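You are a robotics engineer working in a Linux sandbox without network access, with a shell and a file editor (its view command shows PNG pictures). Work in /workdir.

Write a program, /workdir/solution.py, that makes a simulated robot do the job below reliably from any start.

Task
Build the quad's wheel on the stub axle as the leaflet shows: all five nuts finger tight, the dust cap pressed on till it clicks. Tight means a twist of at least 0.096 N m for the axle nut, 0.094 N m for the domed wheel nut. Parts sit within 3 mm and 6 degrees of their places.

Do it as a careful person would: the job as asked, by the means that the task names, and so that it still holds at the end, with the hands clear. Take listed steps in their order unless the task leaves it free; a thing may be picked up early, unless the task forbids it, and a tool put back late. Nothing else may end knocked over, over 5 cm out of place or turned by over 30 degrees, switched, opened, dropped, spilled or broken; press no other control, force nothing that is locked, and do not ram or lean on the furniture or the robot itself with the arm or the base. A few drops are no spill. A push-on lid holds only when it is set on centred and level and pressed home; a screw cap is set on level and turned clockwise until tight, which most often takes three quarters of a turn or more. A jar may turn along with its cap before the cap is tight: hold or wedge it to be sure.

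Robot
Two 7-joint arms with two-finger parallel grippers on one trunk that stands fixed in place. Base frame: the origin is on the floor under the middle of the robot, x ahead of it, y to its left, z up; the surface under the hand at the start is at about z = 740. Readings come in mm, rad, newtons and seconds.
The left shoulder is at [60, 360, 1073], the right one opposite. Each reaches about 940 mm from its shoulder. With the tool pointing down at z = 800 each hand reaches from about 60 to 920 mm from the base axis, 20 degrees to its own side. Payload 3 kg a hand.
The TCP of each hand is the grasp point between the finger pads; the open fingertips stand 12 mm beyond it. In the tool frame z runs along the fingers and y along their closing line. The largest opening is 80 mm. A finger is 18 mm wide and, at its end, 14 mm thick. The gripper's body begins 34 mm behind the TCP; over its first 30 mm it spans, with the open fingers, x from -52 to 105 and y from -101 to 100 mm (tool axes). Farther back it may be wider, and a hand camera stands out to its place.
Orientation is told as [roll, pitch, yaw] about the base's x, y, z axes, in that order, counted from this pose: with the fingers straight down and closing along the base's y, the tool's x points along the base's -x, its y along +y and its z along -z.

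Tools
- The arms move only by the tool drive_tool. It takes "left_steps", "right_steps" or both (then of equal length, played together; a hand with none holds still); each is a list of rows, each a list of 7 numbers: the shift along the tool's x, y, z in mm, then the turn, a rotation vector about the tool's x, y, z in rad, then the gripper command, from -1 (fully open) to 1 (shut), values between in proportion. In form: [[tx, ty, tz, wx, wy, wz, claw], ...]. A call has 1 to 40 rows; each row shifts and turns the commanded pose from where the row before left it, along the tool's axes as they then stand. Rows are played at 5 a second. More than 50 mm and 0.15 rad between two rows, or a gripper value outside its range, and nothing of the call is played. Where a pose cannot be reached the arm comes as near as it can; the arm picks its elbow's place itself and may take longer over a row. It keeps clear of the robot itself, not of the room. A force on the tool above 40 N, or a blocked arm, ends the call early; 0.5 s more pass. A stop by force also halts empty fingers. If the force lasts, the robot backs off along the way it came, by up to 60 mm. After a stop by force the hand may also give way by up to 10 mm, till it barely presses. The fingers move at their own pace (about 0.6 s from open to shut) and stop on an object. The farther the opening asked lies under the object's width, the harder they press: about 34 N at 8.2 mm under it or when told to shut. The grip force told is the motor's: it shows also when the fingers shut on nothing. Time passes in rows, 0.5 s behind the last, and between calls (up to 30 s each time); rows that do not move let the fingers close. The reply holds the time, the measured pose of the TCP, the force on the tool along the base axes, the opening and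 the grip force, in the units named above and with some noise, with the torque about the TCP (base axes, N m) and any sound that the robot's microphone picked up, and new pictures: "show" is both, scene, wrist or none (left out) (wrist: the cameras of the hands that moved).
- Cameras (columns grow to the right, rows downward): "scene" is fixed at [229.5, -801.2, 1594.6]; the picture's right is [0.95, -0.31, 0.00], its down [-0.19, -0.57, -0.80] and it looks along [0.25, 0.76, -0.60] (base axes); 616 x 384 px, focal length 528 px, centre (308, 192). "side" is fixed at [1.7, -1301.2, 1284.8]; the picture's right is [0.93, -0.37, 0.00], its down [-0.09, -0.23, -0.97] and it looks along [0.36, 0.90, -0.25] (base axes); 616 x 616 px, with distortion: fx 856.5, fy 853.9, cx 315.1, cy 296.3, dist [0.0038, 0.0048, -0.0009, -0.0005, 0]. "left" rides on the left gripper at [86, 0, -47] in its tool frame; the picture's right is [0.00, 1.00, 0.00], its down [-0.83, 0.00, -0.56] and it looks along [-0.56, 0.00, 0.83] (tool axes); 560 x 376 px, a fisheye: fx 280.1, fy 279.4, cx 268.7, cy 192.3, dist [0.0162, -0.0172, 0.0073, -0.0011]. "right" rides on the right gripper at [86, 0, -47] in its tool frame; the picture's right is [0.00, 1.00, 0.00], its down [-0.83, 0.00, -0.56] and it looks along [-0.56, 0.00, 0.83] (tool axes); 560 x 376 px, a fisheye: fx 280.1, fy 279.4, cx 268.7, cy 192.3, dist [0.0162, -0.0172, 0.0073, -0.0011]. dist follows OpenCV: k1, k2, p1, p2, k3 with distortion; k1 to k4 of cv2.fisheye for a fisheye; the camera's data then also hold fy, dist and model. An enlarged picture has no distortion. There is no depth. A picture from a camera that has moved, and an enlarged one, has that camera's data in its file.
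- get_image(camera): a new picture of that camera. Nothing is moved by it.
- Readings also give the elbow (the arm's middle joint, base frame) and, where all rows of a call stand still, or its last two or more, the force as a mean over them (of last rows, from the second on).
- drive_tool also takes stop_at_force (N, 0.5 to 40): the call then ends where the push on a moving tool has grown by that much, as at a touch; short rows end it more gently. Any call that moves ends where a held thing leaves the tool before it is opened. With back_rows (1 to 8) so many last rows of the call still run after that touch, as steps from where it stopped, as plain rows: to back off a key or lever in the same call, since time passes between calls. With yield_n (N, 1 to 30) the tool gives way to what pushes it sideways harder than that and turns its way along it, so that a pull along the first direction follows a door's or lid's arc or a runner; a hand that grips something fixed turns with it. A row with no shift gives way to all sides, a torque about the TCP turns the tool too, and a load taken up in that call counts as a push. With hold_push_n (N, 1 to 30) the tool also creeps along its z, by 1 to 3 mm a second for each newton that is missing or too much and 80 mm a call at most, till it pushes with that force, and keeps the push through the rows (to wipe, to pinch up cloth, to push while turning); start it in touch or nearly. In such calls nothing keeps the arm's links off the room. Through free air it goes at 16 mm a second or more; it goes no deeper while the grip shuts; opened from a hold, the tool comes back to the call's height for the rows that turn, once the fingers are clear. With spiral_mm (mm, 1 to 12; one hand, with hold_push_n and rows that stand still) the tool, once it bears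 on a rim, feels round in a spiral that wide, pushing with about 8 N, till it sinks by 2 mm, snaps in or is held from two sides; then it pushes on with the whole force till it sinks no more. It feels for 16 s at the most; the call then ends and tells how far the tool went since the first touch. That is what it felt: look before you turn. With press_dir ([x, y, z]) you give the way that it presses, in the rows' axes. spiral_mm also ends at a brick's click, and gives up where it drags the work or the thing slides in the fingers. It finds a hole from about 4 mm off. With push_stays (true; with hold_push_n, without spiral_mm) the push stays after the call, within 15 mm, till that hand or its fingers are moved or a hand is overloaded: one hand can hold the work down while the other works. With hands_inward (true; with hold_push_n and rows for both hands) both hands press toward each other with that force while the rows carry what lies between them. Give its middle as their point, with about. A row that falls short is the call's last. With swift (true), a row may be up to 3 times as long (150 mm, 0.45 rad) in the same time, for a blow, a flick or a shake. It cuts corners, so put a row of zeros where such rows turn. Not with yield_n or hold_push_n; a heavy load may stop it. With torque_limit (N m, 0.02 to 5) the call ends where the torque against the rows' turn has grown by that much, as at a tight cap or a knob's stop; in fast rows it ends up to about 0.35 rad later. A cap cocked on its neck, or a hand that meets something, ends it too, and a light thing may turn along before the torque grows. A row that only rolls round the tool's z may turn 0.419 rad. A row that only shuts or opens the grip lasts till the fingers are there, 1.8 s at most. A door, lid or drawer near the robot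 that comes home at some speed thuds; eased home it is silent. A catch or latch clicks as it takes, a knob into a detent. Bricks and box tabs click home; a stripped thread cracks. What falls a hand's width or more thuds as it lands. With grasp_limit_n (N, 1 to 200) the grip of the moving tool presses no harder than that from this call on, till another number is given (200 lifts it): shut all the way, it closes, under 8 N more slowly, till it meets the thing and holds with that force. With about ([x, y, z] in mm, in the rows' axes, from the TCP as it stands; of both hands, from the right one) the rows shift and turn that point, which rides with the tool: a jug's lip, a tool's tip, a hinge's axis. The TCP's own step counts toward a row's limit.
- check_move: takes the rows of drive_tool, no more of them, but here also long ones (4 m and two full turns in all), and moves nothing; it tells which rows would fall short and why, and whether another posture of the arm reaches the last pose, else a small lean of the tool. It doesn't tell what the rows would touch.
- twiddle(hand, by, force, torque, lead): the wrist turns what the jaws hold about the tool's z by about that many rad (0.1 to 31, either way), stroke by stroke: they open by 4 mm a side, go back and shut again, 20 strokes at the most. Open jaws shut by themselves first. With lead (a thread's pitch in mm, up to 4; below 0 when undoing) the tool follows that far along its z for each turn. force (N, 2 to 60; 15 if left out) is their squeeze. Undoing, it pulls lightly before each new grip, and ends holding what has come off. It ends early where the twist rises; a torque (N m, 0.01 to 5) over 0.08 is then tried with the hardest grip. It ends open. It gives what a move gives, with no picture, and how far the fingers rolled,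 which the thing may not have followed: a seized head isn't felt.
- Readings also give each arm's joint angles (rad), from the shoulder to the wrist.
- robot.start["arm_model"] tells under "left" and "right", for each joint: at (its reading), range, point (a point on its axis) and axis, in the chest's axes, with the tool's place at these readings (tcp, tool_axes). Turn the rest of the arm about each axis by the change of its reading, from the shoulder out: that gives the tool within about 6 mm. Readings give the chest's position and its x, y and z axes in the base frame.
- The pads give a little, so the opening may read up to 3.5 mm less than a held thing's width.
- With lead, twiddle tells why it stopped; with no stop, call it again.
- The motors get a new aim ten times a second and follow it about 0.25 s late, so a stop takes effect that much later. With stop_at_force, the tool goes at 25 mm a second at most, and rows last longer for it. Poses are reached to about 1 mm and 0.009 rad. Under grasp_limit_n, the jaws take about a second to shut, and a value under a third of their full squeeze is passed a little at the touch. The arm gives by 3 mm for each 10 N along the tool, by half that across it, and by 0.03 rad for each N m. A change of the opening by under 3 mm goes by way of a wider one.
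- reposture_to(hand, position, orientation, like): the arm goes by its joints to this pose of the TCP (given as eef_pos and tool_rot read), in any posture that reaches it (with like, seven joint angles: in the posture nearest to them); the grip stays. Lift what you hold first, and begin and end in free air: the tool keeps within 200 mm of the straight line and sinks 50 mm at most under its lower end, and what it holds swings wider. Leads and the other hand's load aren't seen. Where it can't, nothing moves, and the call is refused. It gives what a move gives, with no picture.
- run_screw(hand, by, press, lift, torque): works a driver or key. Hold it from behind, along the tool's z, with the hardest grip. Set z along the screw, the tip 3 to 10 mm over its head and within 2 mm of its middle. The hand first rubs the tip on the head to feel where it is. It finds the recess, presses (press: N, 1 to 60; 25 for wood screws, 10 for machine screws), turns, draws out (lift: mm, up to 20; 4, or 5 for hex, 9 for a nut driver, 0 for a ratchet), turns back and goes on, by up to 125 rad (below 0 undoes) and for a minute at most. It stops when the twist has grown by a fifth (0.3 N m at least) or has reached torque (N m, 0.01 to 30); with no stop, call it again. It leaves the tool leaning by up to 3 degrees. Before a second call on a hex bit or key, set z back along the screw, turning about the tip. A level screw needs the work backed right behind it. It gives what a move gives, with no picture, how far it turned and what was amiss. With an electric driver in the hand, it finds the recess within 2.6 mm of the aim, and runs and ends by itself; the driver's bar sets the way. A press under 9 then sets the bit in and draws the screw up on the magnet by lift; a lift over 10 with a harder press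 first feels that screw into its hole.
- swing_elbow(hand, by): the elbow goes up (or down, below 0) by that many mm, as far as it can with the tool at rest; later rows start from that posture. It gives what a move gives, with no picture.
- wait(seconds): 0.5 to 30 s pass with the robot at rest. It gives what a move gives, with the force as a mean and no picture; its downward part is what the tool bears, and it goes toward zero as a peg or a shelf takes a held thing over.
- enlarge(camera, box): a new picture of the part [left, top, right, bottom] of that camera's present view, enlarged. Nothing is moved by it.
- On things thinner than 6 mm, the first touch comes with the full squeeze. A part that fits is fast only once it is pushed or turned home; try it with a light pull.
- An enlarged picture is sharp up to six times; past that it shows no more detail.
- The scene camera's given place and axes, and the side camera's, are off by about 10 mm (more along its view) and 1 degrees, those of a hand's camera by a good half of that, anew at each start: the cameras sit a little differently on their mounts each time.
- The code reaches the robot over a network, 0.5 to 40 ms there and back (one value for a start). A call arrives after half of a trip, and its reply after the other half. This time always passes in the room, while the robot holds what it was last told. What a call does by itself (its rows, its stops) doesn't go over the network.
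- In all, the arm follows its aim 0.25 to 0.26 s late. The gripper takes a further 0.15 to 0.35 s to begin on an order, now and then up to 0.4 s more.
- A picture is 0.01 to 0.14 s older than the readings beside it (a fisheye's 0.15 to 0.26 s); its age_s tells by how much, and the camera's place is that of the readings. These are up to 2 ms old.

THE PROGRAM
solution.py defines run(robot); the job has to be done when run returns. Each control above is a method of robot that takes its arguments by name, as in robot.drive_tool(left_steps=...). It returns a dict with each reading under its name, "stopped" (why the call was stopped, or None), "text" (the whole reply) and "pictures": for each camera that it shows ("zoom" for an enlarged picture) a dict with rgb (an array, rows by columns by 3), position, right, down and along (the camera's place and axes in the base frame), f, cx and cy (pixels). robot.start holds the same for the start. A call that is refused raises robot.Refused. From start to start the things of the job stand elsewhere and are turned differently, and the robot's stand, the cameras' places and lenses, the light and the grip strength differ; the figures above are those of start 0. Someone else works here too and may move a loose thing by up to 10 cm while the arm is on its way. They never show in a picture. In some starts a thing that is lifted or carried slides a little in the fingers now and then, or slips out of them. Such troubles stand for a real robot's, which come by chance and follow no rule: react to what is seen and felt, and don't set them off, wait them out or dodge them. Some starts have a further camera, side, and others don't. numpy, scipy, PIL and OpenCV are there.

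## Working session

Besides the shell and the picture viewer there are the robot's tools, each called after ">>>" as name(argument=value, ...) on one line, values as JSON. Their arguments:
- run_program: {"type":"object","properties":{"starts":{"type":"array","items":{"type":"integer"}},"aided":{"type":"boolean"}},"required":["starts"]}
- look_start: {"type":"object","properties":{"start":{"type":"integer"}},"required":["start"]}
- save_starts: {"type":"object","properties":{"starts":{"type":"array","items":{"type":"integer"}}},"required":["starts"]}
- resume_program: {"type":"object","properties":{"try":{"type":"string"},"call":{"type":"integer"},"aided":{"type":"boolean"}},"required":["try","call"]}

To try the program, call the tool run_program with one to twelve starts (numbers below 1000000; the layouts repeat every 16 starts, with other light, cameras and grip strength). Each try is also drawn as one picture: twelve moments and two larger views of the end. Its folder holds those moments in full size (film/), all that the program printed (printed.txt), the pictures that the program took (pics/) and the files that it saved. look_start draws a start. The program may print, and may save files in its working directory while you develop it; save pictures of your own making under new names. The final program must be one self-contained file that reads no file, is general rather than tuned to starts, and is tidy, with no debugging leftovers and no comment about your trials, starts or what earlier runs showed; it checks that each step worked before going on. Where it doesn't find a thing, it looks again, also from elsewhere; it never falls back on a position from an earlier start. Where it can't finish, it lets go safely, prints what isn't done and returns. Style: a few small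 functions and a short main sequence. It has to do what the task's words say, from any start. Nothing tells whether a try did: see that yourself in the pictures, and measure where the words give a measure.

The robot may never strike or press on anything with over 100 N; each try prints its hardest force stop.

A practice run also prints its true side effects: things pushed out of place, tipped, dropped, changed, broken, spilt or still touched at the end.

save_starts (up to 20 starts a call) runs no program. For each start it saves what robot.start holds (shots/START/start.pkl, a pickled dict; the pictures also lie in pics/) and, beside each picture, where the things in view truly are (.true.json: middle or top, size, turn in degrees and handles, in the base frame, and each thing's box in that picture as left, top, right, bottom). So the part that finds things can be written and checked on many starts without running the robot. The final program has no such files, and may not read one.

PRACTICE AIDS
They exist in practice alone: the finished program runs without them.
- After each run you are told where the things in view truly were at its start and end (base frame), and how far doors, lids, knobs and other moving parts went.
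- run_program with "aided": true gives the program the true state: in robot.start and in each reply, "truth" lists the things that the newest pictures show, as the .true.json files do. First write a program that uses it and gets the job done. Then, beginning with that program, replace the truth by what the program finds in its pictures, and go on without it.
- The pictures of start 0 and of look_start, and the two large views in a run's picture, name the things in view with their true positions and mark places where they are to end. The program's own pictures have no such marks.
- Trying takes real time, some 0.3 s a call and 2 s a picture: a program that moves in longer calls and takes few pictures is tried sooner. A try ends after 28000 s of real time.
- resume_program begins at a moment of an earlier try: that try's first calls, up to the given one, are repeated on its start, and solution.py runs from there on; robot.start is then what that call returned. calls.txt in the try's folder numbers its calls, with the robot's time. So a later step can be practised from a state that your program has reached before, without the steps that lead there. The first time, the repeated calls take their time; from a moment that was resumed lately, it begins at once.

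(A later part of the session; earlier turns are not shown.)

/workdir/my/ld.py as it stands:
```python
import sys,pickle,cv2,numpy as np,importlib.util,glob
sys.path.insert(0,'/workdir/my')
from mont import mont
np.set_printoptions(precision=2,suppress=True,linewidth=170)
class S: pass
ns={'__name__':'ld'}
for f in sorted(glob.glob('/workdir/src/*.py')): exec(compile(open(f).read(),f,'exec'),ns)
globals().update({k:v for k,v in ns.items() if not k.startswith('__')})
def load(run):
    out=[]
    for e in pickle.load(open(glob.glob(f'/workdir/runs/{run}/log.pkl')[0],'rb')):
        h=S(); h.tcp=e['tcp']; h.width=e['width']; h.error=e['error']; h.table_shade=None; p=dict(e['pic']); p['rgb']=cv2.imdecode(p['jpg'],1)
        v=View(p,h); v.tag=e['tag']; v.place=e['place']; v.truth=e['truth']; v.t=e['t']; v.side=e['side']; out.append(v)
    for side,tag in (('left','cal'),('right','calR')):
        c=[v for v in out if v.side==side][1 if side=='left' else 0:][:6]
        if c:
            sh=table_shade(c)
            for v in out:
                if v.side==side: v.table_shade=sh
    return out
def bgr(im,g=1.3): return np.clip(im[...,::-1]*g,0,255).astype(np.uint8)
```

```bash
cd /workdir; cat src/e_bench.py src/f_work.py
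```

```text
# ---------------------------------------------------------------- the bench: what lies where, and where a hand fits

CELL = 3.0                                      # the grain of the bench's map
BARE_AXLE, WITH_HUB, WITH_RIM, WITH_TYRE = (9, 84), (43, 84), (64, 84), (109, 95)     # radius and height
LEANS = (0, 0.12, -0.12, 0.25, -0.25, 0.38, -0.38, 0.5, -0.5, 0.6, -0.6)


@dataclass(eq=False)
class Part:
    kind: Kind
    pose: np.ndarray
    score: float = 1.0                          # how well it matched the picture


@dataclass
class Grasp:
    hand: Hand
    tcp: np.ndarray
    yaw: float
    lean: np.ndarray
    width: float                                # the opening at which the fingers meet the part
    gap: float = 0.0                            # to the nearest thing in the way
    worth: float = 0.0

    def moved(self, pose, to):
        """The same grasp on the part at another pose."""
        turn = rot((to[3] - pose[3]) * UP)
        return Grasp(self.hand, to[:3] + turn @ (self.tcp - pose[:3]), self.yaw + to[3] - pose[3],
                     turn @ self.lean, self.width)


@dataclass
class Load:
    """A part in a hand."""
    kind: Kind
    offset: np.ndarray                          # its underside's middle, in tool axes
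    width: float
    origin: np.ndarray                          # its pose when it was taken
    grasp: Grasp


def opening(kind, width):
    """How far the fingers are open on their way to a part."""
    return max(0, width - 14) if kind.inside else width + 12


@lru_cache
def hand_outline(*widths):
    """Points on the gripper's body, the camera, the wrist and the fingers at these openings, in tool axes."""
    def block(xs, ys, zs):
        return [(x, y, z) for x in xs for y in ys for z in zs]

    def pair(*ys):
        return [side * (width / 2 + y) for y in ys for side in (-1, 1) for width in widths]

    palm = np.linspace(-101, 101, 21)
    body = (block((-19, 19), palm, (-34,)) + block((-28, 28), palm[::4], (-110,))
            + block((-52, -30), (-17, 0, 17), (-47, -84)) + block((96,), (-13, 13), (-49,))
            + block((77, 110), (-13, 13), (-66,)) + [*ring(46, -113, 12)[:, :3], *ring(60, -200, 12)[:, :3]])
    fingers = (block((-9, 0, 9), pair(0, 7, 14), (TIP, 4, -5)) + block((-10, 10), pair(10, 21), (-15,))
               + block((-10, 10), pair(27), (-25,)))
    return np.array(body), np.array(fingers)


def credit(kind):
    """What speaks for a match beside its edges: a colour other than bare steel, and the cap's hollow."""
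    return 0.1 * (kind.colour[0] != "steel") + 0.2 * (kind is UPTURNED_CAP)


def studs(pose):
    return [pose[:3] + STUD_CIRCLE * heading(pose[3] + k * np.pi / 2) for k in range(4)]


class Bench:
    def __init__(self, left, right, plate):
        self.left, self.right, self.plate, self.axle = left, right, plate, plate[:3]
        self.due = {kind: kind.count for kind in KINDS}     # how many are still to be fitted
        self.parts = []                                     # the loose ones
        self.wheel, self.hub = BARE_AXLE, None              # what stands on the plate, and the hub's pose there
        self.surveys = 0
        self.grid = level_grid(self.axle + [30, -90, 0], 540, CELL)
        self.from_foreign = None                            # the map of the first survey that found every part

    def missing(self, kind):
        return self.due[kind] - sum(part.kind.upright() is kind for part in self.parts)

    def has_place(self, part):
        """Whether a part can be where it seems: on the plate or beside it, and clear of all else."""
        pose, radius = part.pose, part.kind.upright().radius
        out = abs((pose[:3] - self.axle) @ rot(self.plate[3] * UP))[:2].max()
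        on_plate = pose[2] > self.axle[2] + PLATE_TOP / 2
        others = [(other.pose, other.kind.upright().radius - 4) for other in self.parts]
        others += [(screw, 3) for screw in plate_screws(self.plate)] + [(self.axle, 13)]
        return ((out < 54 if on_plate else out > 54 + radius / 2) and apart(pose, self.axle) > self.wheel[0]
                and all(apart(pose, place) > radius + size for place, size in others)
                and (self.from_foreign is None or self.lookup(self.from_foreign, pose[None])[0] > 6))

    def take_stock(self, views):
        """Lists the loose parts, the best matches first. What is not plainly seen is sought on the plate, and lying."""
        table = [(wide, tile, middle, 135) for wide, tile, middle in views]
        plate = [(wide, tile, self.axle + PLATE_TOP * UP, 54) for wide, tile, middle in views
                 if apart(middle, self.axle) < 180]
        found, self.parts = [], []
        for kinds, patches in ((STANDING, table), (STANDING, plate), (LYING, table + plate)):
            self.parts = [part for part in self.parts if part.score > 0.78]
            found += [Part(kind, pose, score + credit(kind))
                      for kind in kinds if self.missing(kind.upright()) for wide, tile, middle, half in patches
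                      for pose, score in sightings(wide if kind.radius > 40 else tile, kind, middle, half)
                      if score > 0.64 and (kind is not UPTURNED_CAP or is_hollow(tile, pose[:3]))]
            self.parts = []
            for part in sorted(found, key=lambda part: -part.score):
                if self.missing(part.kind.upright()) and self.has_place(part):
                    self.parts.append(part)
        self.found = found  # dev

    def map_floor(self, views):
        """Notes how far each spot is from low and from tall foreign things, and from the bare table's end."""
        bare = np.zeros(self.grid.shape[:2], bool)
        for wide, _, _ in views:
            seen = colours(wide, self.grid)
            bare |= seen["table"] | ndimage.binary_dilation(ndimage.binary_opening(seen["tape"], np.ones((17, 1))))
        for place, radius in [(self.axle, max(76, self.wheel[0]))] + [(p.pose, p.kind.radius) for p in self.parts]:
            bare |= np.linalg.norm(self.grid[..., :2] - place[:2], axis=2) < radius + 8
        bare = areas(ndimage.binary_opening(~ndimage.binary_opening(~bare, np.ones((3, 3))), np.ones((4, 4)))) > 8000
        things = ~bare & ~((np.cumsum(bare, 0) == 0) & (bare.sum(0) > 30))      # before the table is free air
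        tall = areas(things) > 1200
        self.from_tall, self.from_low, self.from_edge = (
            ndimage.distance_transform_edt(~where, CELL) for where in (tall, things & ~tall, ~bare))
        self.wall = self.grid[bare][:, 1].max()
        if self.from_foreign is None and not any(self.missing(kind) for kind in KINDS):
            self.from_foreign = self.from_edge

    def lookup(self, distances, points):
        cells = (points[..., :2] - self.grid[0, 0, :2]) / CELL
        return ndimage.map_coordinates(distances, np.moveaxis(cells, -1, 0), order=1, mode="nearest")

    def posts(self, without=(), wheel=None):
        """The known things as upright cylinders: x, y, radius, height."""
        posts = [(*self.axle[:2], *size) for size in (wheel or self.wheel, (16, 38), (60, PLATE_TOP))]
        posts += [(*screw[:2], *size) for screw in plate_screws(self.plate) for size in ((6, SCREW_TOP), (14, PLATE_TOP))]
        return posts + [(*part.pose[:2], part.kind.radius, part.pose[2] - self.axle[2] + part.kind.height)
                        for part in self.parts if part not in without]

    def gaps(self, points, posts):
        """How far points are from everything but the table top."""
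        x, y, radius, top = np.array(posts).T
        z = points[..., 2] - self.axle[2]
        level = np.hypot(points[..., :1] - x, points[..., 1:2] - y) - radius
        return np.min([np.maximum(level, z[..., None] - top).min(-1), self.wall - points[..., 1],
                       self.lookup(self.from_tall, points) + np.maximum(0, z - 140),
                       np.maximum(self.lookup(self.from_low, points), z - 25)], 0)

    def room(self, grasp, kind, pose, posts):
        """The hand's least distance from anything, in this grasp on a part; none if it is out of reach."""
        if not grasp.hand.reaches(grasp.tcp, grasp.yaw, grasp.lean):
            return -np.inf
        R, posts = attitude(grasp.yaw, grasp.lean), [post for post in posts if post[3] > pose[2] - self.axle[2] + 1]
        body, fingers = (grasp.tcp + points @ R.T for points in hand_outline(opening(kind, grasp.width), grasp.width))
        return min(self.gaps(np.vstack([body, fingers]), posts).min(), body[:, 2].min() - pose[2] - 2)

    def grasp(self, hand, kind, pose, posts, leans=(0,)):
        """The roomiest way for this hand to take a part at a pose, leaning and turning as little as it can."""
        bearing, choices = hand.bearing(pose), []
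        period = min(kind.period, np.pi) * (kind is not LOWER_RIM)      # fingers on the flats, or between the studs
        for yaw in nearest(pose[3], bearing, np.pi / 36) + np.arange(-40, 41) * np.pi / 36:
            askew = abs(nearest(yaw - pose[3] - period / 2, 0, period)) if period else 0
            for tilt in leans if askew < 0.28 else ():
                by_studs = kind is HUB and tilt != 0            # the boss is too low for leaning fingers
                ahead = np.clip(11 * tilt, -5, 5) - by_studs * np.sign(tilt) * STUD_CIRCLE / np.sqrt(2)
                low = min(kind.tips, max(3, kind.height - (14 if kind.inside else 8))) if tilt else kind.tips
                tips, lean = pose[:3] + ahead * heading(yaw) + (low + 9 * abs(np.sin(tilt))) * UP, lean_to(yaw, tilt)
                tcp = tips - TIP * attitude(yaw, lean)[:, 2]
                grasp = Grasp(hand, tcp, yaw, lean, 54.7 if by_studs else kind.width)
                grasp.gap = self.room(grasp, kind, pose, posts)
                effort = abs(tilt) * (8 + 15 * abs(np.sin(yaw - bearing))) + 0.6 * abs(yaw - bearing + 0.3 * hand.sign)
                grasp.worth = 4 * min(grasp.gap, 5) + min(grasp.gap, 12) - effort - 15 * askew
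                choices.append(grasp)
        return max(choices, key=lambda choice: choice.worth)

    def flip(self, hand, kind, pose, posts):
        """Two grasps that bring a fallen part's end down. Both point toward that end, with half a roll between them."""
        best, easy = hand.flip_way(pose), hand.bearing(pose) - 0.8 * hand.sign
        way = nearest(pose[3] + np.pi / 2, best, kind.period) if kind.period else best
        end, lean = pose[:3] + kind.becomes.height / 2 * heading(way), lean_to(way, 0.82)
        tips = end - 11 * heading(way) + max(8.2, kind.height / 2 - 3) * UP
        first = Grasp(hand, tips - TIP * attitude(0, lean)[:, 2], nearest(way + np.pi, easy, TURN), lean, kind.width)
        offset, lean = (end + kind.height / 2 * UP - first.tcp) @ attitude(first.yaw, lean), lean_to(way, 0.56)
        second = Grasp(hand, pose[:3] - attitude(way, lean) @ offset, nearest(way, easy, TURN), lean, kind.width)
        if abs(way - best) < 0.25 and all(hand.reaches(g.tcp + 160 * UP, g.yaw, g.lean) for g in (first, second)):
            first.gap = min(self.room(grasp, kind, pose, posts) for grasp in (first, second))
        return first, second

    def wheel_by(self, kind):
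        """The most that can stand on the plate when it is this kind's turn."""
        late = kind.upright() in (UPPER_RIM, DOMED_NUT, CAP)
        return max(self.wheel, WITH_TYRE if late else WITH_RIM if kind is TYRE else WITH_HUB)

    def is_handy(self, hand, kind, pose, posts):
        """Whether a part at this pose can be taken upright by the left hand or, if fallen, turned by the given one."""
        if kind.becomes:
            return self.flip(hand, kind, pose, posts)[0].gap > 6
        return self.left.reaches(pose[:3] + kind.tips * UP, spare=25) and self.grasp(self.left, kind, pose, posts).gap > 9

    def free_spot(self, part, grasp):
        """A handy pose where this grasp can set the part down; one that lies is turned ready for its flip."""
        kind, hand, spots = part.kind, grasp.hand, self.grid[::3, ::3].reshape(-1, 3)
        posts = self.posts([part], self.wheel_by(kind))
        clear = np.minimum(self.gaps(spots, posts), self.lookup(self.from_edge, spots) - 15) - kind.radius
        worth = np.minimum(clear, 15 if kind.inside else 45) - 0.03 * np.linalg.norm(spots - part.pose[:3], axis=1)
        for spot in spots[clear > 5][np.argsort(-worth[clear > 5])]:
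            turn = part.pose[3] + hand.bearing(spot) - hand.bearing(part.pose)
            if kind in LYING:
                easy = part.pose[3] + hand.bearing(spot) - 0.8 * hand.sign - grasp.yaw
                turn = nearest(hand.flip_way(spot) - np.pi / 2, easy, kind.period)
            pose = np.r_[spot, turn, 0, 0]
            if (apart(spot, part.pose) > 40 and self.room(grasp.moved(part.pose, pose), kind, pose, self.posts([part])) > 6
                    and self.is_handy(hand, kind, pose, posts)):
                return pose
        raise Trouble(f"there is no free spot for the {kind.name}")


def areas(mask):
    """For each cell of a map, the area of the patch that it belongs to."""
    patches, _ = ndimage.label(mask)
    return np.bincount(patches.ravel())[patches] * mask * CELL ** 2

# ---------------------------------------------------------------- finding, taking and moving parts

CRUISE, CARRY = 175, 105                        # above the table: an empty hand's TCP, a carried part's underside
TUCK = 0.35                                     # a clockwise roll swings the left elbow out, so it starts tucked in
TILES = [(110, 230), (110, 30), (110, -170), (110, -370), (-110, -370), (-110, -170), (-110, 30), (-110, 230)]
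VIEWPOINTS = [(0, 0, 330), (-25, 40, 310), (25, -40, 350)]      # each new survey shifts its tiles and its distance
WALL_SIDE = 195                                 # how far left of the axle the camera may aim, to stay off the wall


def survey(bench):
    """Looks over the whole bench and lists the loose parts anew."""
    hand, views = bench.left, []
    park(bench.right)
    *shift, distance = VIEWPOINTS[bench.surveys % len(VIEWPOINTS)]
    bench.surveys += 1
    hand.rise(bench.axle[2] + CRUISE)
    hand.grip(80)
    hand.swing(bench.axle + 280 * UP, hand.bearing(bench.axle))
    middles = [bench.axle + [*np.add(tile, shift), 0] for tile in TILES]
    for middle in sorted(middles, key=lambda place: apart(place, hand.shoulder) < 580):
        near = apart(middle, hand.shoulder) < 580
        for pose in [(0, -LENS_PITCH)] if near else [(-np.pi, LENS_PITCH), (-np.pi, 0.85)]:
            if hand.point_camera(np.minimum(middle, bench.axle + [999, WALL_SIDE, 0]), distance, *pose):
                break
        TAG[0] = "wide"; wide = hand.look(middle, 400); TAG[0] = "tile"  # dev
        views.append((wide, hand.look(middle, 165), middle))
    hand.swing(bench.axle + 280 * UP, hand.bearing(bench.axle), tuck=TUCK)
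    bench.take_stock(views)
    bench.map_floor(views)
    say(bench, "survey: missing", [k.name for k in KINDS if bench.missing(k)], [(p.kind.name, "lying" if p.kind in LYING else "other", p.pose[:4]) for p in bench.parts if p.kind.becomes or p.pose[2] > bench.axle[2] + 5])  # dev


def park(hand):
    if apart(hand.tcp, hand.home) > 10:
        hand.rise(TABLE + CRUISE)
        hand.swing(hand.home, 0)


def approach(bench, grasp, above):
    """Takes the empty hand from on high to a pose over a grasp; it turns where there is room for that."""
    hand, high = grasp.hand, bench.axle[2] + CRUISE
    park(bench.right if hand is bench.left else bench.left)
    hand.rise(high)
    station, wrist = bench.axle + CRUISE * UP if hand is bench.left else hand.home, grasp.yaw - hand.bearing(grasp.tcp)
    if apart(hand.tcp, station) > 80 and apart(hand.tcp, hand.home) > 20:
        hand.go(station, hand.yaw + hand.bearing(station) - hand.bearing(hand.tcp), rest=0)
    hand.swing(station, hand.bearing(station) + wrist, tuck=(TUCK + 0.15 * wrist) * (hand is bench.left))
    hand.go([*grasp.tcp[:2], high], grasp.yaw, grasp.lean, rest=0)
    hand.go(grasp.tcp + above * UP, grasp.yaw, grasp.lean, step=25, rest=3)


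def close_on(kind, pose, grasp):
    """Lowers the open hand from just over a part and grips it."""
    hand = grasp.hand
    if hand.lower(grasp.tcp + UP, 5, grasp.lean):
        raise Trouble(f"the fingers met something on their way to the {kind.name}")
    hand.trim(grasp.tcp, grasp.yaw, grasp.lean)
    hand.grip(grasp.width + 12 if kind.inside else 0)
    if abs(hand.width - grasp.width) > 3.5:
        NOTES.append(f"width {hand.width}")  # dev
        hand.grip(opening(kind, grasp.width))
        raise Trouble(f"the fingers missed the {kind.name}")
    hand.load = Load(kind, (pose[:3] - hand.tcp) @ hand.R * [1, 0, 1], hand.width, pose, grasp)


def look_closely(hand, part):
    """The part's pose in a picture from close by."""
    kind = part.kind
    TAG[0] = "hover " + kind.name  # dev
    view = hand.look(part.pose[:3] + kind.height / 2 * UP, kind.radius + 12)
    pose, share = fit([view], kind, part.pose, reach=2.5)
    if share < 0.75:
        pose, share = max([(pose, share)] + [fit([view], kind, part.pose + np.r_[3.5 * heading(k), 0, 0, 0])
                                             for k in np.arange(6) * np.pi / 3], key=lambda found: found[1])
    NOTES.append(f"{hand.robot.t:.0f} hover {kind.name} {'fallen' if kind.becomes else ''} {hand.side} {pose[:3]} {(pose - part.pose)[[0, 1, 3]]} {share:.2f} lean {np.linalg.norm(hand.lean):.2f}")  # dev
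    if share < 0.62:
        raise Trouble(f"the {kind.name} is no longer where it was seen")
    return pose


def take(bench, part, grasp):
    """Looks at the part from close by, grips it and lifts it."""
    hand, kind = grasp.hand, part.kind
    hand.rise(bench.axle[2] + CRUISE)
    hand.grip(opening(kind, grasp.width))
    approach(bench, grasp, max(62 - kind.tips, 40))
    pose = look_closely(hand, part)
    grasp = grasp.moved(part.pose, pose)
    hand.go([*grasp.tcp[:2], pose[2] + TIP + max(kind.height + 6, 34)], grasp.yaw, grasp.lean, step=12, rest=0)
    close_on(kind, pose, grasp)
    bench.parts.remove(part)
    hand.rise(hand.tcp[2] + 10, step=6)
    hand.rise(hand.tcp[2] + bench.axle[2] + CARRY - held_pose(hand)[2])


def held_pose(hand):
    load = hand.load
    return np.r_[hand.tcp + hand.R @ load.offset, load.origin[3] + hand.yaw - load.grasp.yaw, 0, 0]


def carry(bench, hand, place, yaw, lean=(0, 0, 0)):
    """Brings the held part on high over a place; returns the TCP that puts its underside at that place."""
    tcp = place - attitude(yaw, lean) @ hand.load.offset
    over = np.r_[tcp[:2], tcp[2] - place[2] + bench.axle[2] + CARRY]
    hand.rise(over[2] - 2)
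    hand.go(over, hand.yaw + hand.bearing(tcp) - hand.bearing(hand.tcp), lean, step=30, rest=0)
    hand.go(over, yaw, lean, rest=2)
    return tcp


def release(hand):
    hand.grip(max(10.5, opening(hand.load.kind, hand.load.width + 1)))      # never so narrow as to clamp the axle


def put_down(hand, tcp, lean):
    """Lowers the held part from on high till it touches, and lets go."""
    hand.go(tcp + 18 * UP, lean=lean, step=20)
    hand.lower(tcp - 5 * UP, 4, lean, step=2)
    release(hand)
    hand.rise(hand.tcp[2] + 30, step=12)


def set_down(bench, hand, pose):
    """Carries the held part to a pose on the bench."""
    kind, grasp = hand.load.kind, hand.load.grasp.moved(hand.load.origin, pose)
    put_down(hand, carry(bench, hand, pose[:3], grasp.yaw, grasp.lean), grasp.lean)
    bench.parts.append(Part(kind, pose))


def ferry(bench, part):
    """Moves a part to a handy spot; a neighbour that hems it in goes first."""
    def best_grasp(part, without):
        return max((bench.grasp(hand, part.kind, part.pose, bench.posts(without), LEANS)
                    for hand in (bench.left, bench.right)), key=lambda grasp: grasp.worth)

    grasp = best_grasp(part, [part])
    if grasp.gap < 3:
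        neighbours = [(other, best_grasp(other, [other])) for other in bench.parts
                      if other is not part and apart(other.pose, part.pose) < other.kind.radius + 110]
        part, grasp = max([(part, grasp)] + [choice for choice in neighbours if choice[1].gap > 3],
                          key=lambda choice: best_grasp(part, [part, choice[0]]).gap)
    if grasp.gap < 1:
        raise Trouble(f"no hand can get at the {part.kind.name}")
    spot = bench.free_spot(part, grasp)
    say(bench, "ferry", part.kind.name, part.pose[:2], "to", spot[:2], "gap", round(grasp.gap, 1))  # dev
    take(bench, part, grasp)
    set_down(bench, grasp.hand, spot)


def turn_over(bench, part):
    """Gives a fallen part a quarter turn toward upright; where there is no room for that, it is moved first."""
    first, second = max((bench.flip(hand, part.kind, part.pose, bench.posts([part]))
                         for hand in (bench.left, bench.right)), key=lambda grasps: grasps[0].gap)
    if first.gap < 4:
        return ferry(bench, part)
    take(bench, part, first)
    hand, second = first.hand, second.moved(part.pose, first.hand.load.origin)
    hand.rise(bench.axle[2] + CRUISE)
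    hand.go([*second.tcp[:2], hand.tcp[2]], second.yaw, second.lean)
    put_down(hand, second.tcp, second.lean)
    say(bench, "flipped", part.kind.name, hand.side, second.tcp, "gap", round(first.gap, 1))  # dev
    survey(bench)


def direct_grasp(bench, part, without, wheel):
    """The left hand's upright grasp on a part beside that wheel; it has no gap where the part lies under it."""
    grasp = bench.grasp(bench.left, part.kind, part.pose, bench.posts(without, wheel))
    grasp.gap = min(grasp.gap, apart(part.pose, bench.axle) - wheel[0] - part.kind.radius + 2)
    return grasp


def fetch(bench, kind):
    """Ends with a part of this kind upright in the left hand."""
    for _ in range(9):
        choices = [(part, direct_grasp(bench, part, [part], bench.wheel))
                   for part in bench.parts if part.kind.upright() is kind]
        if not choices:
            raise Trouble(f"no {kind.name} was found")
        part, grasp = max(choices, key=lambda choice: (choice[0].kind is kind, choice[1].gap))
        if part.kind.becomes:
            turn_over(bench, part)
        elif grasp.gap < 4:
            ferry(bench, part)
        else:
            return take(bench, part, grasp)
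    raise Trouble(f"the {kind.name} could not be brought within reach")


def make_room(bench, kind, wheel):
    """Moves aside what the wheel would cover or hem in, once a part of this kind has made it that large."""
    for _ in range(12):
        near = [part for part in bench.parts if apart(part.pose, bench.axle) < wheel[0] + part.kind.radius + 60]
        in_way = [part for part in near if part.kind is not kind and direct_grasp(bench, part, bench.parts, wheel).gap < 4]
        if not in_way:
            return
        ferry(bench, in_way[0])
    raise Trouble(f"no room could be made for the {kind.name}")


def free_hands(bench):
    """After trouble: what a hand still holds goes back to its place and the hands go up. Tells whether one did."""
    put_back = False
    for hand in (bench.left, bench.right):
        if hand.load and hand.load.origin[2] < bench.axle[2] + 15:
            with suppress(Trouble):
                if not hand.move(hand.tcp + 12 * UP, lean=hand.lean, step=3, stop_at_force=12):
                    set_down(bench, hand, hand.load.origin)
                    put_back = True
        if hand.load:
            release(hand)
        hand.rise(bench.axle[2] + CRUISE, step=15)
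    return put_back
```

```bash
cd /workdir; cat src/g_build.py my/dev.py; cat my/pl.py; cat my/pl2.py; cat my/t14.py; cat mk.sh
```

```text
# ---------------------------------------------------------------- building the wheel

ENTRY = 89                                      # a part's underside just over the axle's tip
STROKE = 5 * np.pi / 3                          # five flats of a nut: nearly all that the wrist can roll
TIGHT = 0.135                                   # N m; well over what is asked, for the readings are noisy
NUT_PLAY = 6.5                                  # how far the fingers open beyond a nut to go back
TRIES = 6
HUB_TOP = replace(HUB, edges=HUB.edges[1:] + [four_rings(3, 68)])       # the boss, and the studs or the nuts on them
ASIDE = [radius * heading(2.4 * k) for k, radius in enumerate(0.45 * np.sqrt(np.arange(22)))]


@dataclass
class Step:
    """A part to be fitted. Heights are above the table."""
    kind: Kind
    seat: float                                 # its underside when it is home
    depth: float                                # its underside when the hand has taken it as far as it can
    lowest: float = 0                           # how low the fingertips may go there
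    stud: int = None
    wheel: tuple = None                         # what stands on the plate afterwards


STEPS = [Step(COLLAR, 20, 58), Step(BEARING, 28, 58), Step(TUBE, 38, 56), Step(HUB, 28, 28, wheel=WITH_HUB),
         Step(BEARING, 58, 68.5, 74.2), Step(AXLE_NUT, 68.5, 78, 74.2), Step(LOWER_RIM, 43, 61, wheel=WITH_RIM),
         Step(TYRE, 36, 36, wheel=WITH_TYRE), Step(UPPER_RIM, 65, 65),
         *(Step(DOMED_NUT, 68, 75, 88, stud) for stud in (0, 2, 1, 3)), Step(CAP, 69, 69)]
NUTS = (AXLE_NUT, DOMED_NUT)


def target(bench, step):
    """Where on the table's plane the step's part belongs."""
    if bench.hub is None or step.kind is AXLE_NUT:
        return bench.axle
    return np.r_[(bench.hub if step.stud is None else studs(bench.hub)[step.stud])[:2], bench.axle[2]]


def easy_yaw(hand, place):
    """A yaw near the present one that leaves the wrist room to turn either way."""
    return np.clip(hand.yaw - hand.bearing(hand.tcp), -2.4, 0.9) + hand.bearing(place)


def look_at_wheel(bench, place, radius, turn):
    """Two pictures of a place on the wheel, from either side."""
    hand, views = bench.left, []
    hand.rise(bench.axle[2] + 135, step=15)
    yaw = easy_yaw(hand, bench.axle) + turn
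    for side in (-1, 1):
        hand.go(bench.axle + 150 * UP + attitude(yaw) @ [-25, 55 * side, 0], yaw, rest=3)
        views.append(hand.look(place, radius))
        views[-1].axle = bench.axle
    return views


def track_hub(bench, views):
    """Notes the hub's pose, for it has play and turns freely; tells whether the pictures show it."""
    pose, share = best_fit(views, HUB_TOP, bench.axle + 28 * UP, free=(0, 1, 2, 3))
    say(bench, "  hub", pose[:3] - bench.axle, round(np.degrees(pose[3])), round(share, 2))  # dev
    if share > 0.38:
        bench.hub = np.r_[pose[:3], nearest(pose[3], bench.hub[3], np.pi / 2), 0, 0]
    return share > 0.38


def find_on_wheel(bench, step):
    """The pose of the step's part on the wheel, if any: on its seat or, by a second look, caught higher up."""
    kind = step.kind
    for turn, top in ((0, step.seat), (-0.8, AXLE_TIP)):
        middle, half = (step.seat + top + kind.height) / 2, min(kind.radius, 63) + 12 + (top - step.seat) / 2
        TAG[0] = "wheel " + kind.name  # dev
        views = look_at_wheel(bench, bench.axle + middle * UP, half if bench.hub is None else max(half, 55), turn)
        if bench.hub is None or track_hub(bench, views):
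            pose, share = max((best_fit(views, kind, target(bench, step) + z * UP, free=(0, 1, 2, 3))
                               for z in np.arange(step.seat, top + 1, 3)), key=lambda found: found[1])
            coloured = max(colour_share(view, kind, pose[:3]) for view in views) > 0.35
            say(bench, "inspect", kind.name, pose[:3] - target(bench, step) - step.seat * UP, round(share, 2), coloured, truth_near(bench, pose, 5)[-2:])  # dev
            if apart(pose, target(bench, step)) < 3 and (share > 0.62 if kind in NUTS else share > 0.5 and coloured):
                return pose
    return None


def is_home(bench, step, pose):
    return pose is not None and abs(pose[2] - bench.axle[2] - step.seat) < 2.5


def work_yaw(bench, step, turn):
    """The hand's yaw on the wheel, for a part that is turned by `turn` in the hand."""
    hand, place = bench.left, target(bench, step)
    if step.kind in NUTS:
        return hand.bearing(place) + 1.85
    if bench.hub is None:
        return easy_yaw(hand, place)
    return nearest(bench.hub[3] - (turn if step.kind.period else np.pi / 4), easy_yaw(hand, place), np.pi / 2)


def bring(bench, step):
    """Fetches the step's part and holds it just over its place."""
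    hand, kind = bench.left, step.kind
    fetch(bench, kind)
    tcp = carry(bench, hand, target(bench, step) + ENTRY * UP, work_yaw(bench, step, held_pose(hand)[3] - hand.yaw))
    held = held_pose(hand)
    TAG[0] = "held " + kind.name  # dev
    pose, share = fit([hand.look(held[:3] + kind.height / 2 * UP, min(kind.radius, 70) + 12)], kind, held)
    say(bench, "held", kind.name, (pose[:3] - held[:3]) @ hand.R, round(pose[3] - held[3], 2), round(share, 2), "w", hand.width, held[:3] - [0, 0, 740], truth_held(bench, kind, held))  # dev
    if share < 0.45 or apart(pose, held) > 2.2:
        raise Trouble(f"the {kind.name} has slid in the fingers")
    hand.go(tcp, step=10)


def take_on_wheel(bench, step, pose):
    """Grips a part where it is caught on the wheel."""
    hand, kind = bench.left, step.kind
    tips = max(pose[2] + kind.tips, bench.axle[2] + step.lowest + 0.5)
    yaw = work_yaw(bench, step, 0)
    if kind.period:
        yaw = nearest(pose[3] + kind.period / 2, yaw - kind.period / 2, kind.period)
    hand.grip(kind.width + NUT_PLAY if kind in NUTS else opening(kind, kind.width))
    hand.go([*pose[:2], bench.axle[2] + 125 + TIP], yaw)
    close_on(kind, pose, Grasp(hand, np.r_[pose[:2], tips + TIP], yaw, np.zeros(3), kind.width))


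def sink(bench, step):
    """Lowers the held part to its depth. Where it catches on an edge, it is lifted and tried a little aside."""
    hand = bench.left
    end = target(bench, step) + step.depth * UP - attitude(hand.yaw) @ hand.load.offset
    aim, edge, tries = end, np.inf, 0
    while hand.lower(aim - UP, 3.5, step=1) and hand.tcp[2] > end[2] + 2.2:
        say(bench, "  peck", hand.tcp - end, hand.force)  # dev
        if hand.tcp[2] < edge - 2.5:
            end, edge, tries = aim, hand.tcp[2], 0
        if tries >= 9 and held_pose(hand)[2] < bench.axle[2] + 60:
            return                              # it is well on the axle, and will settle once it is let go
        if tries == len(ASIDE):
            raise Trouble(f"the {step.kind.name} did not go down")
        aim, tries = end + ASIDE[tries], tries + 1
        hand.move([*aim[:2], hand.tcp[2] + 2], rest=0)
    say(bench, "sunk", held_pose(hand)[:3] - target(bench, step) - step.depth * UP, hand.force)  # dev


def let_go(bench, step):
    """Releases the part; the hub, and the bearing in it, are first centred on the axle."""
    hand = bench.left
    if step.kind in (HUB, BEARING) and bench.hub is not None:
        hand.trim(np.r_[(bench.axle - hand.R @ hand.load.offset)[:2], hand.tcp[2]], within=0.4)
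    release(hand)


def catch_thread(bench, step):
    """Turns the held nut on its thread till a light pull shows that it has caught."""
    hand, first = bench.left, bench.left.yaw
    for _ in range(3):
        sink(bench, step)
        hand.roll(work_yaw(bench, step, 0) - STROKE, hold_push_n=3, torque_limit=0.1)
        say(bench, "first", round(held_pose(hand)[2] - bench.axle[2], 1), round(hand.yaw - first, 2), hand.force, CALLS[-1][-1][:100])  # dev
        if hand.move(hand.tcp + 4 * UP, step=1, stop_at_force=3):
            return
        hand.roll(first)
    raise Trouble(f"the {step.kind.name} did not catch its thread")


def regrip(hand, kind, tcp, yaw, within):
    hand.grip(kind.width + NUT_PLAY)
    hand.roll(yaw)
    hand.trim(tcp, yaw, within=within)
    hand.grip(0)
    if abs(hand.width - kind.width) > 3:
        NOTES.append(f"width {hand.width}")  # dev
        hand.grip(kind.width + NUT_PLAY)
        raise Trouble(f"the fingers missed the {kind.name}")


def tighten(hand):
    """Turns on in small steps till the wrist feels the twist of a tight nut; tells whether it came."""
    twists = [0, 0]
    while len(twists) < 23 and np.mean(twists[-3:]) < TIGHT:
        hand.drive([[0, 0, 0, 0, 0, 0.05], [0] * 6])
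        twists.append(hand.twist)
    NOTES.append(f"   twists {twists[2:]} w {hand.width} z {hand.tcp[2] - 752:.1f} F {hand.force}")  # dev
    return np.mean(twists[-3:]) >= TIGHT


def run_down(bench, step):
    """Turns a started nut down in quick strokes; where one meets resistance, the nut is tried for tight."""
    hand, kind, place = bench.left, step.kind, target(bench, step)
    first, tips, stopped = work_yaw(bench, step, 0), hand.tcp[2] - TIP - bench.axle[2] - 1.4, False
    for _ in range(16):
        tips, yaw = max(tips, step.lowest + 0.7), nearest(hand.yaw, first - 0.45, np.pi / 3)
        regrip(hand, kind, place + (tips + TIP - 0.7 * stopped) * UP, yaw, 0.45 if stopped else 0.9)
        if stopped and tighten(hand):
            return hand.grip(kind.width + NUT_PLAY)
        stopped = hand.roll(first - STROKE, torque_limit=0.1)
        say(bench, "  stroke", hand.tcp - place - (tips + TIP) * UP, round(tips, 1), round(hand.yaw - yaw, 2), hand.width, hand.twist, hand.force, CALLS[-1][-1][-150:-80])  # dev
        tips -= 0.27 * (yaw - hand.yaw)
    hand.grip(kind.width + NUT_PLAY)
    raise Trouble(f"the {kind.name} did not come tight")


def press_home(bench, step):
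    """Presses on the cap with shut fingers till it has clicked."""
    hand, top = bench.left, target(bench, step) + (step.seat + CAP.height + TIP) * UP
    hand.rise(top[2] + 12, step=12)
    hand.grip(0)
    for force in (22, 32):
        hand.go(top + 7 * UP, step=15)
        hand.move(top - 16 * UP, step=1.2, stop_at_force=force)
        say(bench, "press", hand.tcp - top, hand.force, CALLS[-1][-1][:60], hand.heard)  # dev
        hand.rise(top[2] + 20, step=12)
        if "snap" in hand.heard or "click" in hand.heard:
            return hand.grip(45)
    raise Trouble("the dust cap did not click")


def fit_part(bench, step, again):
    """Fits one part. After trouble it may be on the wheel already, where it fell or was left."""
    hand, kind = bench.left, step.kind
    pose = find_on_wheel(bench, step) if again and bench.missing(kind) else None
    if kind in NUTS or not is_home(bench, step, pose):
        bring(bench, step) if pose is None else take_on_wheel(bench, step, pose)
        hand.heard = ""
        if kind in NUTS:
            catch_thread(bench, step)
            run_down(bench, step)
        else:
            sink(bench, step)
            let_go(bench, step)
    if kind is CAP:
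        press_home(bench, step)
    if not is_home(bench, step, find_on_wheel(bench, step)):
        raise Trouble(f"the {kind.name} is not on its seat")


def attempt(bench, action):
    """Carries out an action; after trouble it frees the hands, takes stock and tries again."""
    for tries in range(TRIES):
        try:
            if tries and not free_hands(bench):
                survey(bench)
            return action(tries > 0)
        except Trouble as trouble:
            say(bench, "TROUBLE", trouble, CALLS[-1][-1][:150], bench.left.tcp)  # dev
            if tries == TRIES - 1:
                raise


def prepare(left, right):
    """Calibrates both wrist cameras on the plate and takes stock of the bench."""
    park(right)
    TAG[0] = "cal"  # dev
    bench = Bench(left, right, locate_plate(left))
    park(left)
    TAG[0] = "calR"  # dev
    calibrate(right, look_at_plate(right, bench.plate), bench.plate)
    while bench.surveys < 2 and any(bench.missing(kind) for kind in KINDS):
        survey(bench)
    return bench


def do_step(bench, step):
    if step.wheel:
        attempt(bench, lambda again: make_room(bench, step.kind, step.wheel))
    if step.kind is HUB:
        bench.hub = np.r_[bench.axle, 0, 0, 0]
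    attempt(bench, lambda again: fit_part(bench, step, again))
    bench.due[step.kind] -= 1
    bench.wheel = step.wheel or bench.wheel


def run(robot):
    hands, bench, steps = [Hand(robot, side) for side in ("left", "right")], None, list(STEPS)
    try:
        bench = prepare(*hands)
        while steps:
            do_step(bench, steps[0])
            steps.pop(0)
    except (Trouble, robot.Refused) as trouble:
        print(f"Stopped: {trouble}. Not fitted: {', '.join(step.kind.name for step in steps)}.")
    with suppress(Trouble, robot.Refused):
        if bench:
            free_hands(bench)
        for hand in hands:
            park(hand)


# ---- dev only
import pickle
np.set_printoptions(precision=2,suppress=True,linewidth=170)
LOG=[]; CALLS=[]; TAG=[""]; TRUTH={}
_look=Hand.look
class _Spy:
    def __init__(s,robot): s.r=robot; s.start=robot.start; s.t=0; s.last=robot.start; s.Refused=robot.Refused; s.truth=[]
    def __getattr__(s,k):
        f=getattr(s.r,k)
        def g(**a):
            s.last=f(**a); s.t=s.last.get("t",s.t)
            if k=="enlarge": s.truth=s.last.get("truth") or []
            else:
                ex=" | ".join(l for l in s.last["text"].split("\n") if l and not l.startswith(("left_","right_","t:","chest","left joints","right joints")))
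                CALLS.append((k,{x:(y if "steps" not in x else (len(y),np.sum(y,0).round(2).tolist())) for x,y in a.items()},TAG[0],{x:y for x,y in s.last.items() if x not in ("pictures","text")},ex))
            return s.last
        return g
def look(self,place,radius):
    v=_look(self,place,radius); r=self.robot.last; pic=dict(r["pictures"]["zoom"]); pic["jpg"]=cv2.imencode(".png",pic.pop("rgb"))[1]
    LOG.append(dict(tag=TAG[0],pic=pic,tcp=self.tcp,width=self.width,error=self.error.copy(),place=np.array(place),truth=r.get("truth"),t=self.robot.t,side=self.side,shade=self.table_shade,load=self.load and (self.load.kind.name,self.load.offset)))
    return v
Hand.look=look
NOTES=[]
def say(bench,*a):
    NOTES.append(" ".join(str(x) for x in (round(bench.left.robot.t),)+a))
def truth_near(bench,pose,r=12):
    return [(t["name"][-8:],t["centre"][:2],t["foot_top_z"][0]-740,t["yaw"],t["tilt"]) for t in bench.left.robot.truth if apart(t["centre"],pose)<r]
def dump():
    pickle.dump(LOG,open("log.pkl","wb")); pickle.dump(CALLS,open("calls.pkl","wb")); open("notes.txt","w").write("\n".join(NOTES)+"\n")
_run=run
def run(robot):
    robot=_Spy(robot)
    try: _run(robot)
    finally: dump(); print("t",robot.t)
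def truth_held(bench,kind,pose):
    return [(t["centre"][:2],t["foot_top_z"][0]-740,t["tilt"]) for t in bench.left.robot.truth if apart(t["centre"],pose)<12 and t["foot_top_z"][0]>820]
from a2 import *
import time,os
def robot_for(run):
    s=int(run.split('start')[1])
    class R: start=pickle.load(open(f'/workdir/shots/{s%16}/start.pkl','rb'))
    return R
def bench_for(run,k=0):
    R=robot_for(run); L,Rh=Hand(R,'left'),Hand(R,'right'); b=Bench(L,Rh,axle_of(run)); f=f'/workdir/my/cache/{run}_{k}.pkl'
    if os.path.exists(f):
        parts,b.from_tall,b.from_low,b.from_edge,b.wall=pickle.load(open(f,'rb')); b.parts=[Part((STANDING+LYING)[i],p) for i,p in parts]
    else:
        views=surveys(run)[k]; t=time.time(); b.take_stock(views); b.map_floor(views); print('stock time',round(time.time()-t,1))
        pickle.dump(([((STANDING+LYING).index(p.kind),p.pose) for p in b.parts],b.from_tall,b.from_low,b.from_edge,b.wall),open(f,'wb'))
    return b
out=[]
def take(bench,part,grasp): bench.parts.remove(part); grasp.hand.load=Load(part.kind,np.zeros(3),0,part.pose,grasp); out.append([part.kind.name[-9:],grasp.hand.side[0],round(float(grasp.gap)),round(float(np.linalg.norm(grasp.lean)),2)])
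def set_down(bench,hand,pose): bench.parts.append(Part(hand.load.kind,pose)); out[-1].append(('->',(hand.load.origin[:2]-bench.axle[:2]).round().astype(int).tolist(),(pose[:2]-bench.axle[:2]).round().astype(int).tolist()))
ns.update(take=take,set_down=set_down,say=lambda *a:None)
if __name__=='__main__':
  os.makedirs('/workdir/my/cache',exist_ok=True)
  for run in sys.argv[1:]:
    b=bench_for(run); out.clear(); t=time.time(); print(run,'missing',[k.name for k in KINDS if b.missing(k)],[p.kind.name for p in b.parts if p.kind.becomes])
    try:
        for step in STEPS:
            if step.wheel: ns['make_room'](b,step.kind,step.wheel)
            ns['fetch'](b,step.kind); b.due[step.kind]-=1; b.wheel=step.wheel or b.wheel
    except Trouble as e: print('   FAIL',e)
    print('   ',round(time.time()-t,1),'s; direct gaps',[o[2] for o in out if len(o)==4])
    for o in out:
        if len(o)>4: print('      ',o)
from pl import *
# plan a recovery of a lying tube / nut / upturned cap on every cached layout
for run in sys.argv[1:]:
  for fallen in (LYING_TUBE,LYING_NUT,UPTURNED_CAP,LYING_CAP):
    b=bench_for(run); t=time.time(); part=[p for p in b.parts if p.kind is fallen.upright()][0]; part.kind=fallen; part.pose[3]=1.0; out.clear()
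    try:
        for i in range(3):
            part=[p for p in b.parts if p.kind is fallen][0]
            f,s=max((b.flip(h,fallen,part.pose,b.posts([part])) for h in (b.left,b.right)),key=lambda g:g[0].gap)
            if f.gap>=4: break
            ns['ferry'](b,part)
        print(run,fallen.name,out,f.hand.side,round(f.gap,1),round(time.time()-t,1))
    except Trouble as e: print(run,fallen.name,'FAIL',e,round(time.time()-t,1))

def _drop(bench,kind):
    best=None
    for part in [p for p in bench.parts if p.kind is kind]:
        g=max((bench.grasp(h,kind,part.pose,bench.posts([part]),(0,0.25,-0.25,0.38)) for h in (bench.left,bench.right)),key=lambda g:g.worth+3*(g.hand is bench.left))
        if g.gap>3 and (best is None or g.gap>best[1].gap): best=part,g
    if not best: return say(bench,"skip",kind.name)
    part,grasp=best; hand=grasp.hand
    take(bench,part,grasp)
    hand.go(hand.tcp-35*UP,lean=hand.lean); release(hand); hand.rise(bench.axle[2]+CRUISE)
def _truth(bench,key):
    park(bench.left); T=bench.left.robot.get_image(camera="scene").get("truth") or []
    say(bench,"TRUTH",[(t["centre"],t["tilt"],t["yaw"]) for t in T if key in t["name"]])
def _run(robot):
    bench=prepare(Hand(robot,"left"),Hand(robot,"right"))
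    fake=replace(TUBE,becomes=LYING_TUBE); tube=[p for p in bench.parts if p.kind is TUBE][0]; tube.kind=fake
    try:
        while any(p.kind is fake for p in bench.parts): turn_over(bench,[p for p in bench.parts if p.kind is fake][0])
    except Trouble as e: say(bench,"TROUBLE",e); free_hands(bench); survey(bench)
    for kind in (CAP,DOMED_NUT):
        try: _drop(bench,kind)
        except Trouble as e: say(bench,"TROUBLE",e); free_hands(bench)
    survey(bench)
    for kind,key in ((TUBE,"tube"),(DOMED_NUT,"wheel nut"),(CAP,"cap")):
        _truth(bench,key)
        for _ in range(5):
            fallen=[p for p in bench.parts if p.kind.becomes and p.kind.upright() is kind]
            if not fallen: break
            try: turn_over(bench,fallen[0])
            except Trouble as e:
                say(bench,"TROUBLE",e,CALLS[-1][-1][:150])
                if not free_hands(bench): survey(bench)
                if "no free" in str(e) or "no hand" in str(e): break
    park(bench.left)
cd /workdir; cat src/*.py my/dev.py $1 > solution.py; python3 -m pyflakes solution.py 2>/dev/null; python3 -c "import solution"
```

```bash
cd /workdir/my; ls cache; pkill -f st.py; sleep 1; cat a2.py | head -40; (timeout 500 python3 pl.py 027_start4 027_start5 026_start0 > pl_a.txt 2>&1 & timeout 500 python3 pl.py 026_start6 026_start9 026_start14 > pl_b.txt 2>&1; wait); cat pl_a.txt pl_b.txt
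```

```text
026_start0_0.pkl
026_start0_1.pkl
026_start0_2.pkl
026_start0_3.pkl
026_start14_0.pkl
026_start14_2.pkl
026_start6_0.pkl
026_start6_1.pkl
026_start6_2.pkl
026_start6_3.pkl
026_start9_0.pkl
026_start9_1.pkl
026_start9_2.pkl
027_start4_0.pkl
027_start4_1.pkl
027_start4_2.pkl
027_start4_3.pkl
027_start5_0.pkl
027_start5_1.pkl
027_start5_3.pkl
from ld import *
import re
def axle_of(run):
    L=[l for l in open(f'/workdir/runs/{run}/notes.txt') if l.startswith('CAL left')][-1]
    return np.array([float(x) for x in re.findall(r'-?\d+\.?\d*',L.split('[')[1].split(']')[0])][8:12])
def surveys(run):
    V=load(run); W=[v for v in V if v.tag=='wide']; T=[V[V.index(w)+1] for w in W]
    return [[(w,t,t.place) for w,t in zip(W[i:i+8],T[i:i+8])] for i in range(0,len(T)-7,8)]
def truths(views):
    out=[]
    for w,t,_ in views:
        for x in (w.truth or [])+(t.truth or []):
            if not any(x['name']==y['name'] and np.linalg.norm(np.subtract(x['centre'],y['centre']))<2.5 for y in out): out.append(x)
    return out
if __name__=='__main__':
  for run in sys.argv[1:]:
    A=axle_of(run); prev=None
    for i,views in enumerate(surveys(run)):
        T=truths(views)
        if prev: print(run,i,[(x['name'].split()[-1] if 'nut' not in x['name'] else x['name'][:5],(np.array(x['centre'])-A[:3]).round().astype(int).tolist(),x['tilt']) for x in T if not any(x['name']==y['name'] and np.linalg.norm(np.subtract(x['centre'],y['centre']))<1.5 for y in prev) and 'leaf' not in x['name']])
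        prev=T
027_start4 missing [] []
    7.5 s; direct gaps [13, 14, 26, 44, 8, 20, 27, 44, 11, 25, 33, 57, 10, 11]
       ['wheel hub', 'r', 14, 0.0, ('->', [91, -319], [3, -279])]
       ['domed nut', 'l', 9, 0.0, ('->', [-105, 19], [-168, 27])]
       ['dust cap', 'l', 12, 0.25, ('->', [-99, 63], [-141, 99])]
027_start5 missing [] []
    8.7 s; direct gaps [22, 25, 20, 13, 14, 14, 35, 14, 27, 31, 9, 21, 56, 29]
       [' rim half', 'r', 42, 0.0, ('->', [-61, -148], [-60, -189])]
       ['dust cap', 'l', 39, 0.0, ('->', [-139, 73], [-159, 108])]
       ['domed nut', 'l', 16, 0.0, ('->', [98, -88], [102, -135])]
       ['domed nut', 'l', 13, 0.12, ('->', [-32, -409], [-42, -369])]
       ['domed nut', 'r', 10, 0.6, ('->', [154, -291], [57, -243])]
026_start0 missing [] []
    5.9 s; direct gaps [46, 28, 4, 46, 23, 12, 49, 13, 12, 34, 23, 34, 22, 11]
       ['wheel hub', 'r', 16, 0.0, ('->', [104, -327], [-141, -9])]
       ['dust cap', 'l', 13, 0.25, ('->', [120, 33], [111, -135])]
026_start6 missing [] []
    7.6 s; direct gaps [16, 23, 13, 48, 8, 8, 31, 20, 22, 34, 19, 12, 9, 42]
       ['wheel hub', 'l', 14, 0.25, ('->', [91, -317], [12, -288])]
       ['dust cap', 'l', 19, 0.25, ('->', [129, -33], [12, -234])]
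       ['domed nut', 'l', 12, 0.0, ('->', [-48, -96], [-150, -81])]
       [' rim half', 'l', 44, 0.25, ('->', [123, -170], [66, -144])]
026_start9 missing [] []
    10.0 s; direct gaps [12, 12, 11, 24, 15, 24, 35, 52, 24, 41, 21, 15, 12, 28]
       ['ss collar', 'l', 13, 0.38, ('->', [154, 7], [-168, -81])]
       ['wheel hub', 'l', 14, 0.25, ('->', [61, -326], [-150, 72])]
       [' rim half', 'l', 24, 0.25, ('->', [101, -170], [-105, -315])]
       ['domed nut', 'l', 13, 0.12, ('->', [-114, -47], [-159, -72])]
       ['domed nut', 'l', 24, 0.0, ('->', [-151, -7], [-177, 27])]
       ['dust cap', 'r', 14, 0.0, ('->', [-24, -378], [-60, -342])]
026_start14 missing [] []
    7.0 s; direct gaps [18, 28, 14, 15, 19, 15, 34, 14, 29, 31, 21, 18, 10, 11]
       ['ance tube', 'l', 15, 0.25, ('->', [144, -16], [-42, -117])]
       ['wheel hub', 'l', 8, 0.6, ('->', [96, -304], [3, -306])]
       ['dust cap', 'l', 19, 0.0, ('->', [-108, -31], [-159, -63])]
       ['domed nut', 'l', 12, 0.12, ('->', [-122, 24], [-150, 81])]
```

```bash
cd /workdir; sh mk.sh; cd my; nohup python3 pl2.py 027_start4 027_start5 026_start0 026_start6 026_start9 026_start14 > pl2.txt 2>&1 &
```

```text
(no output)
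```

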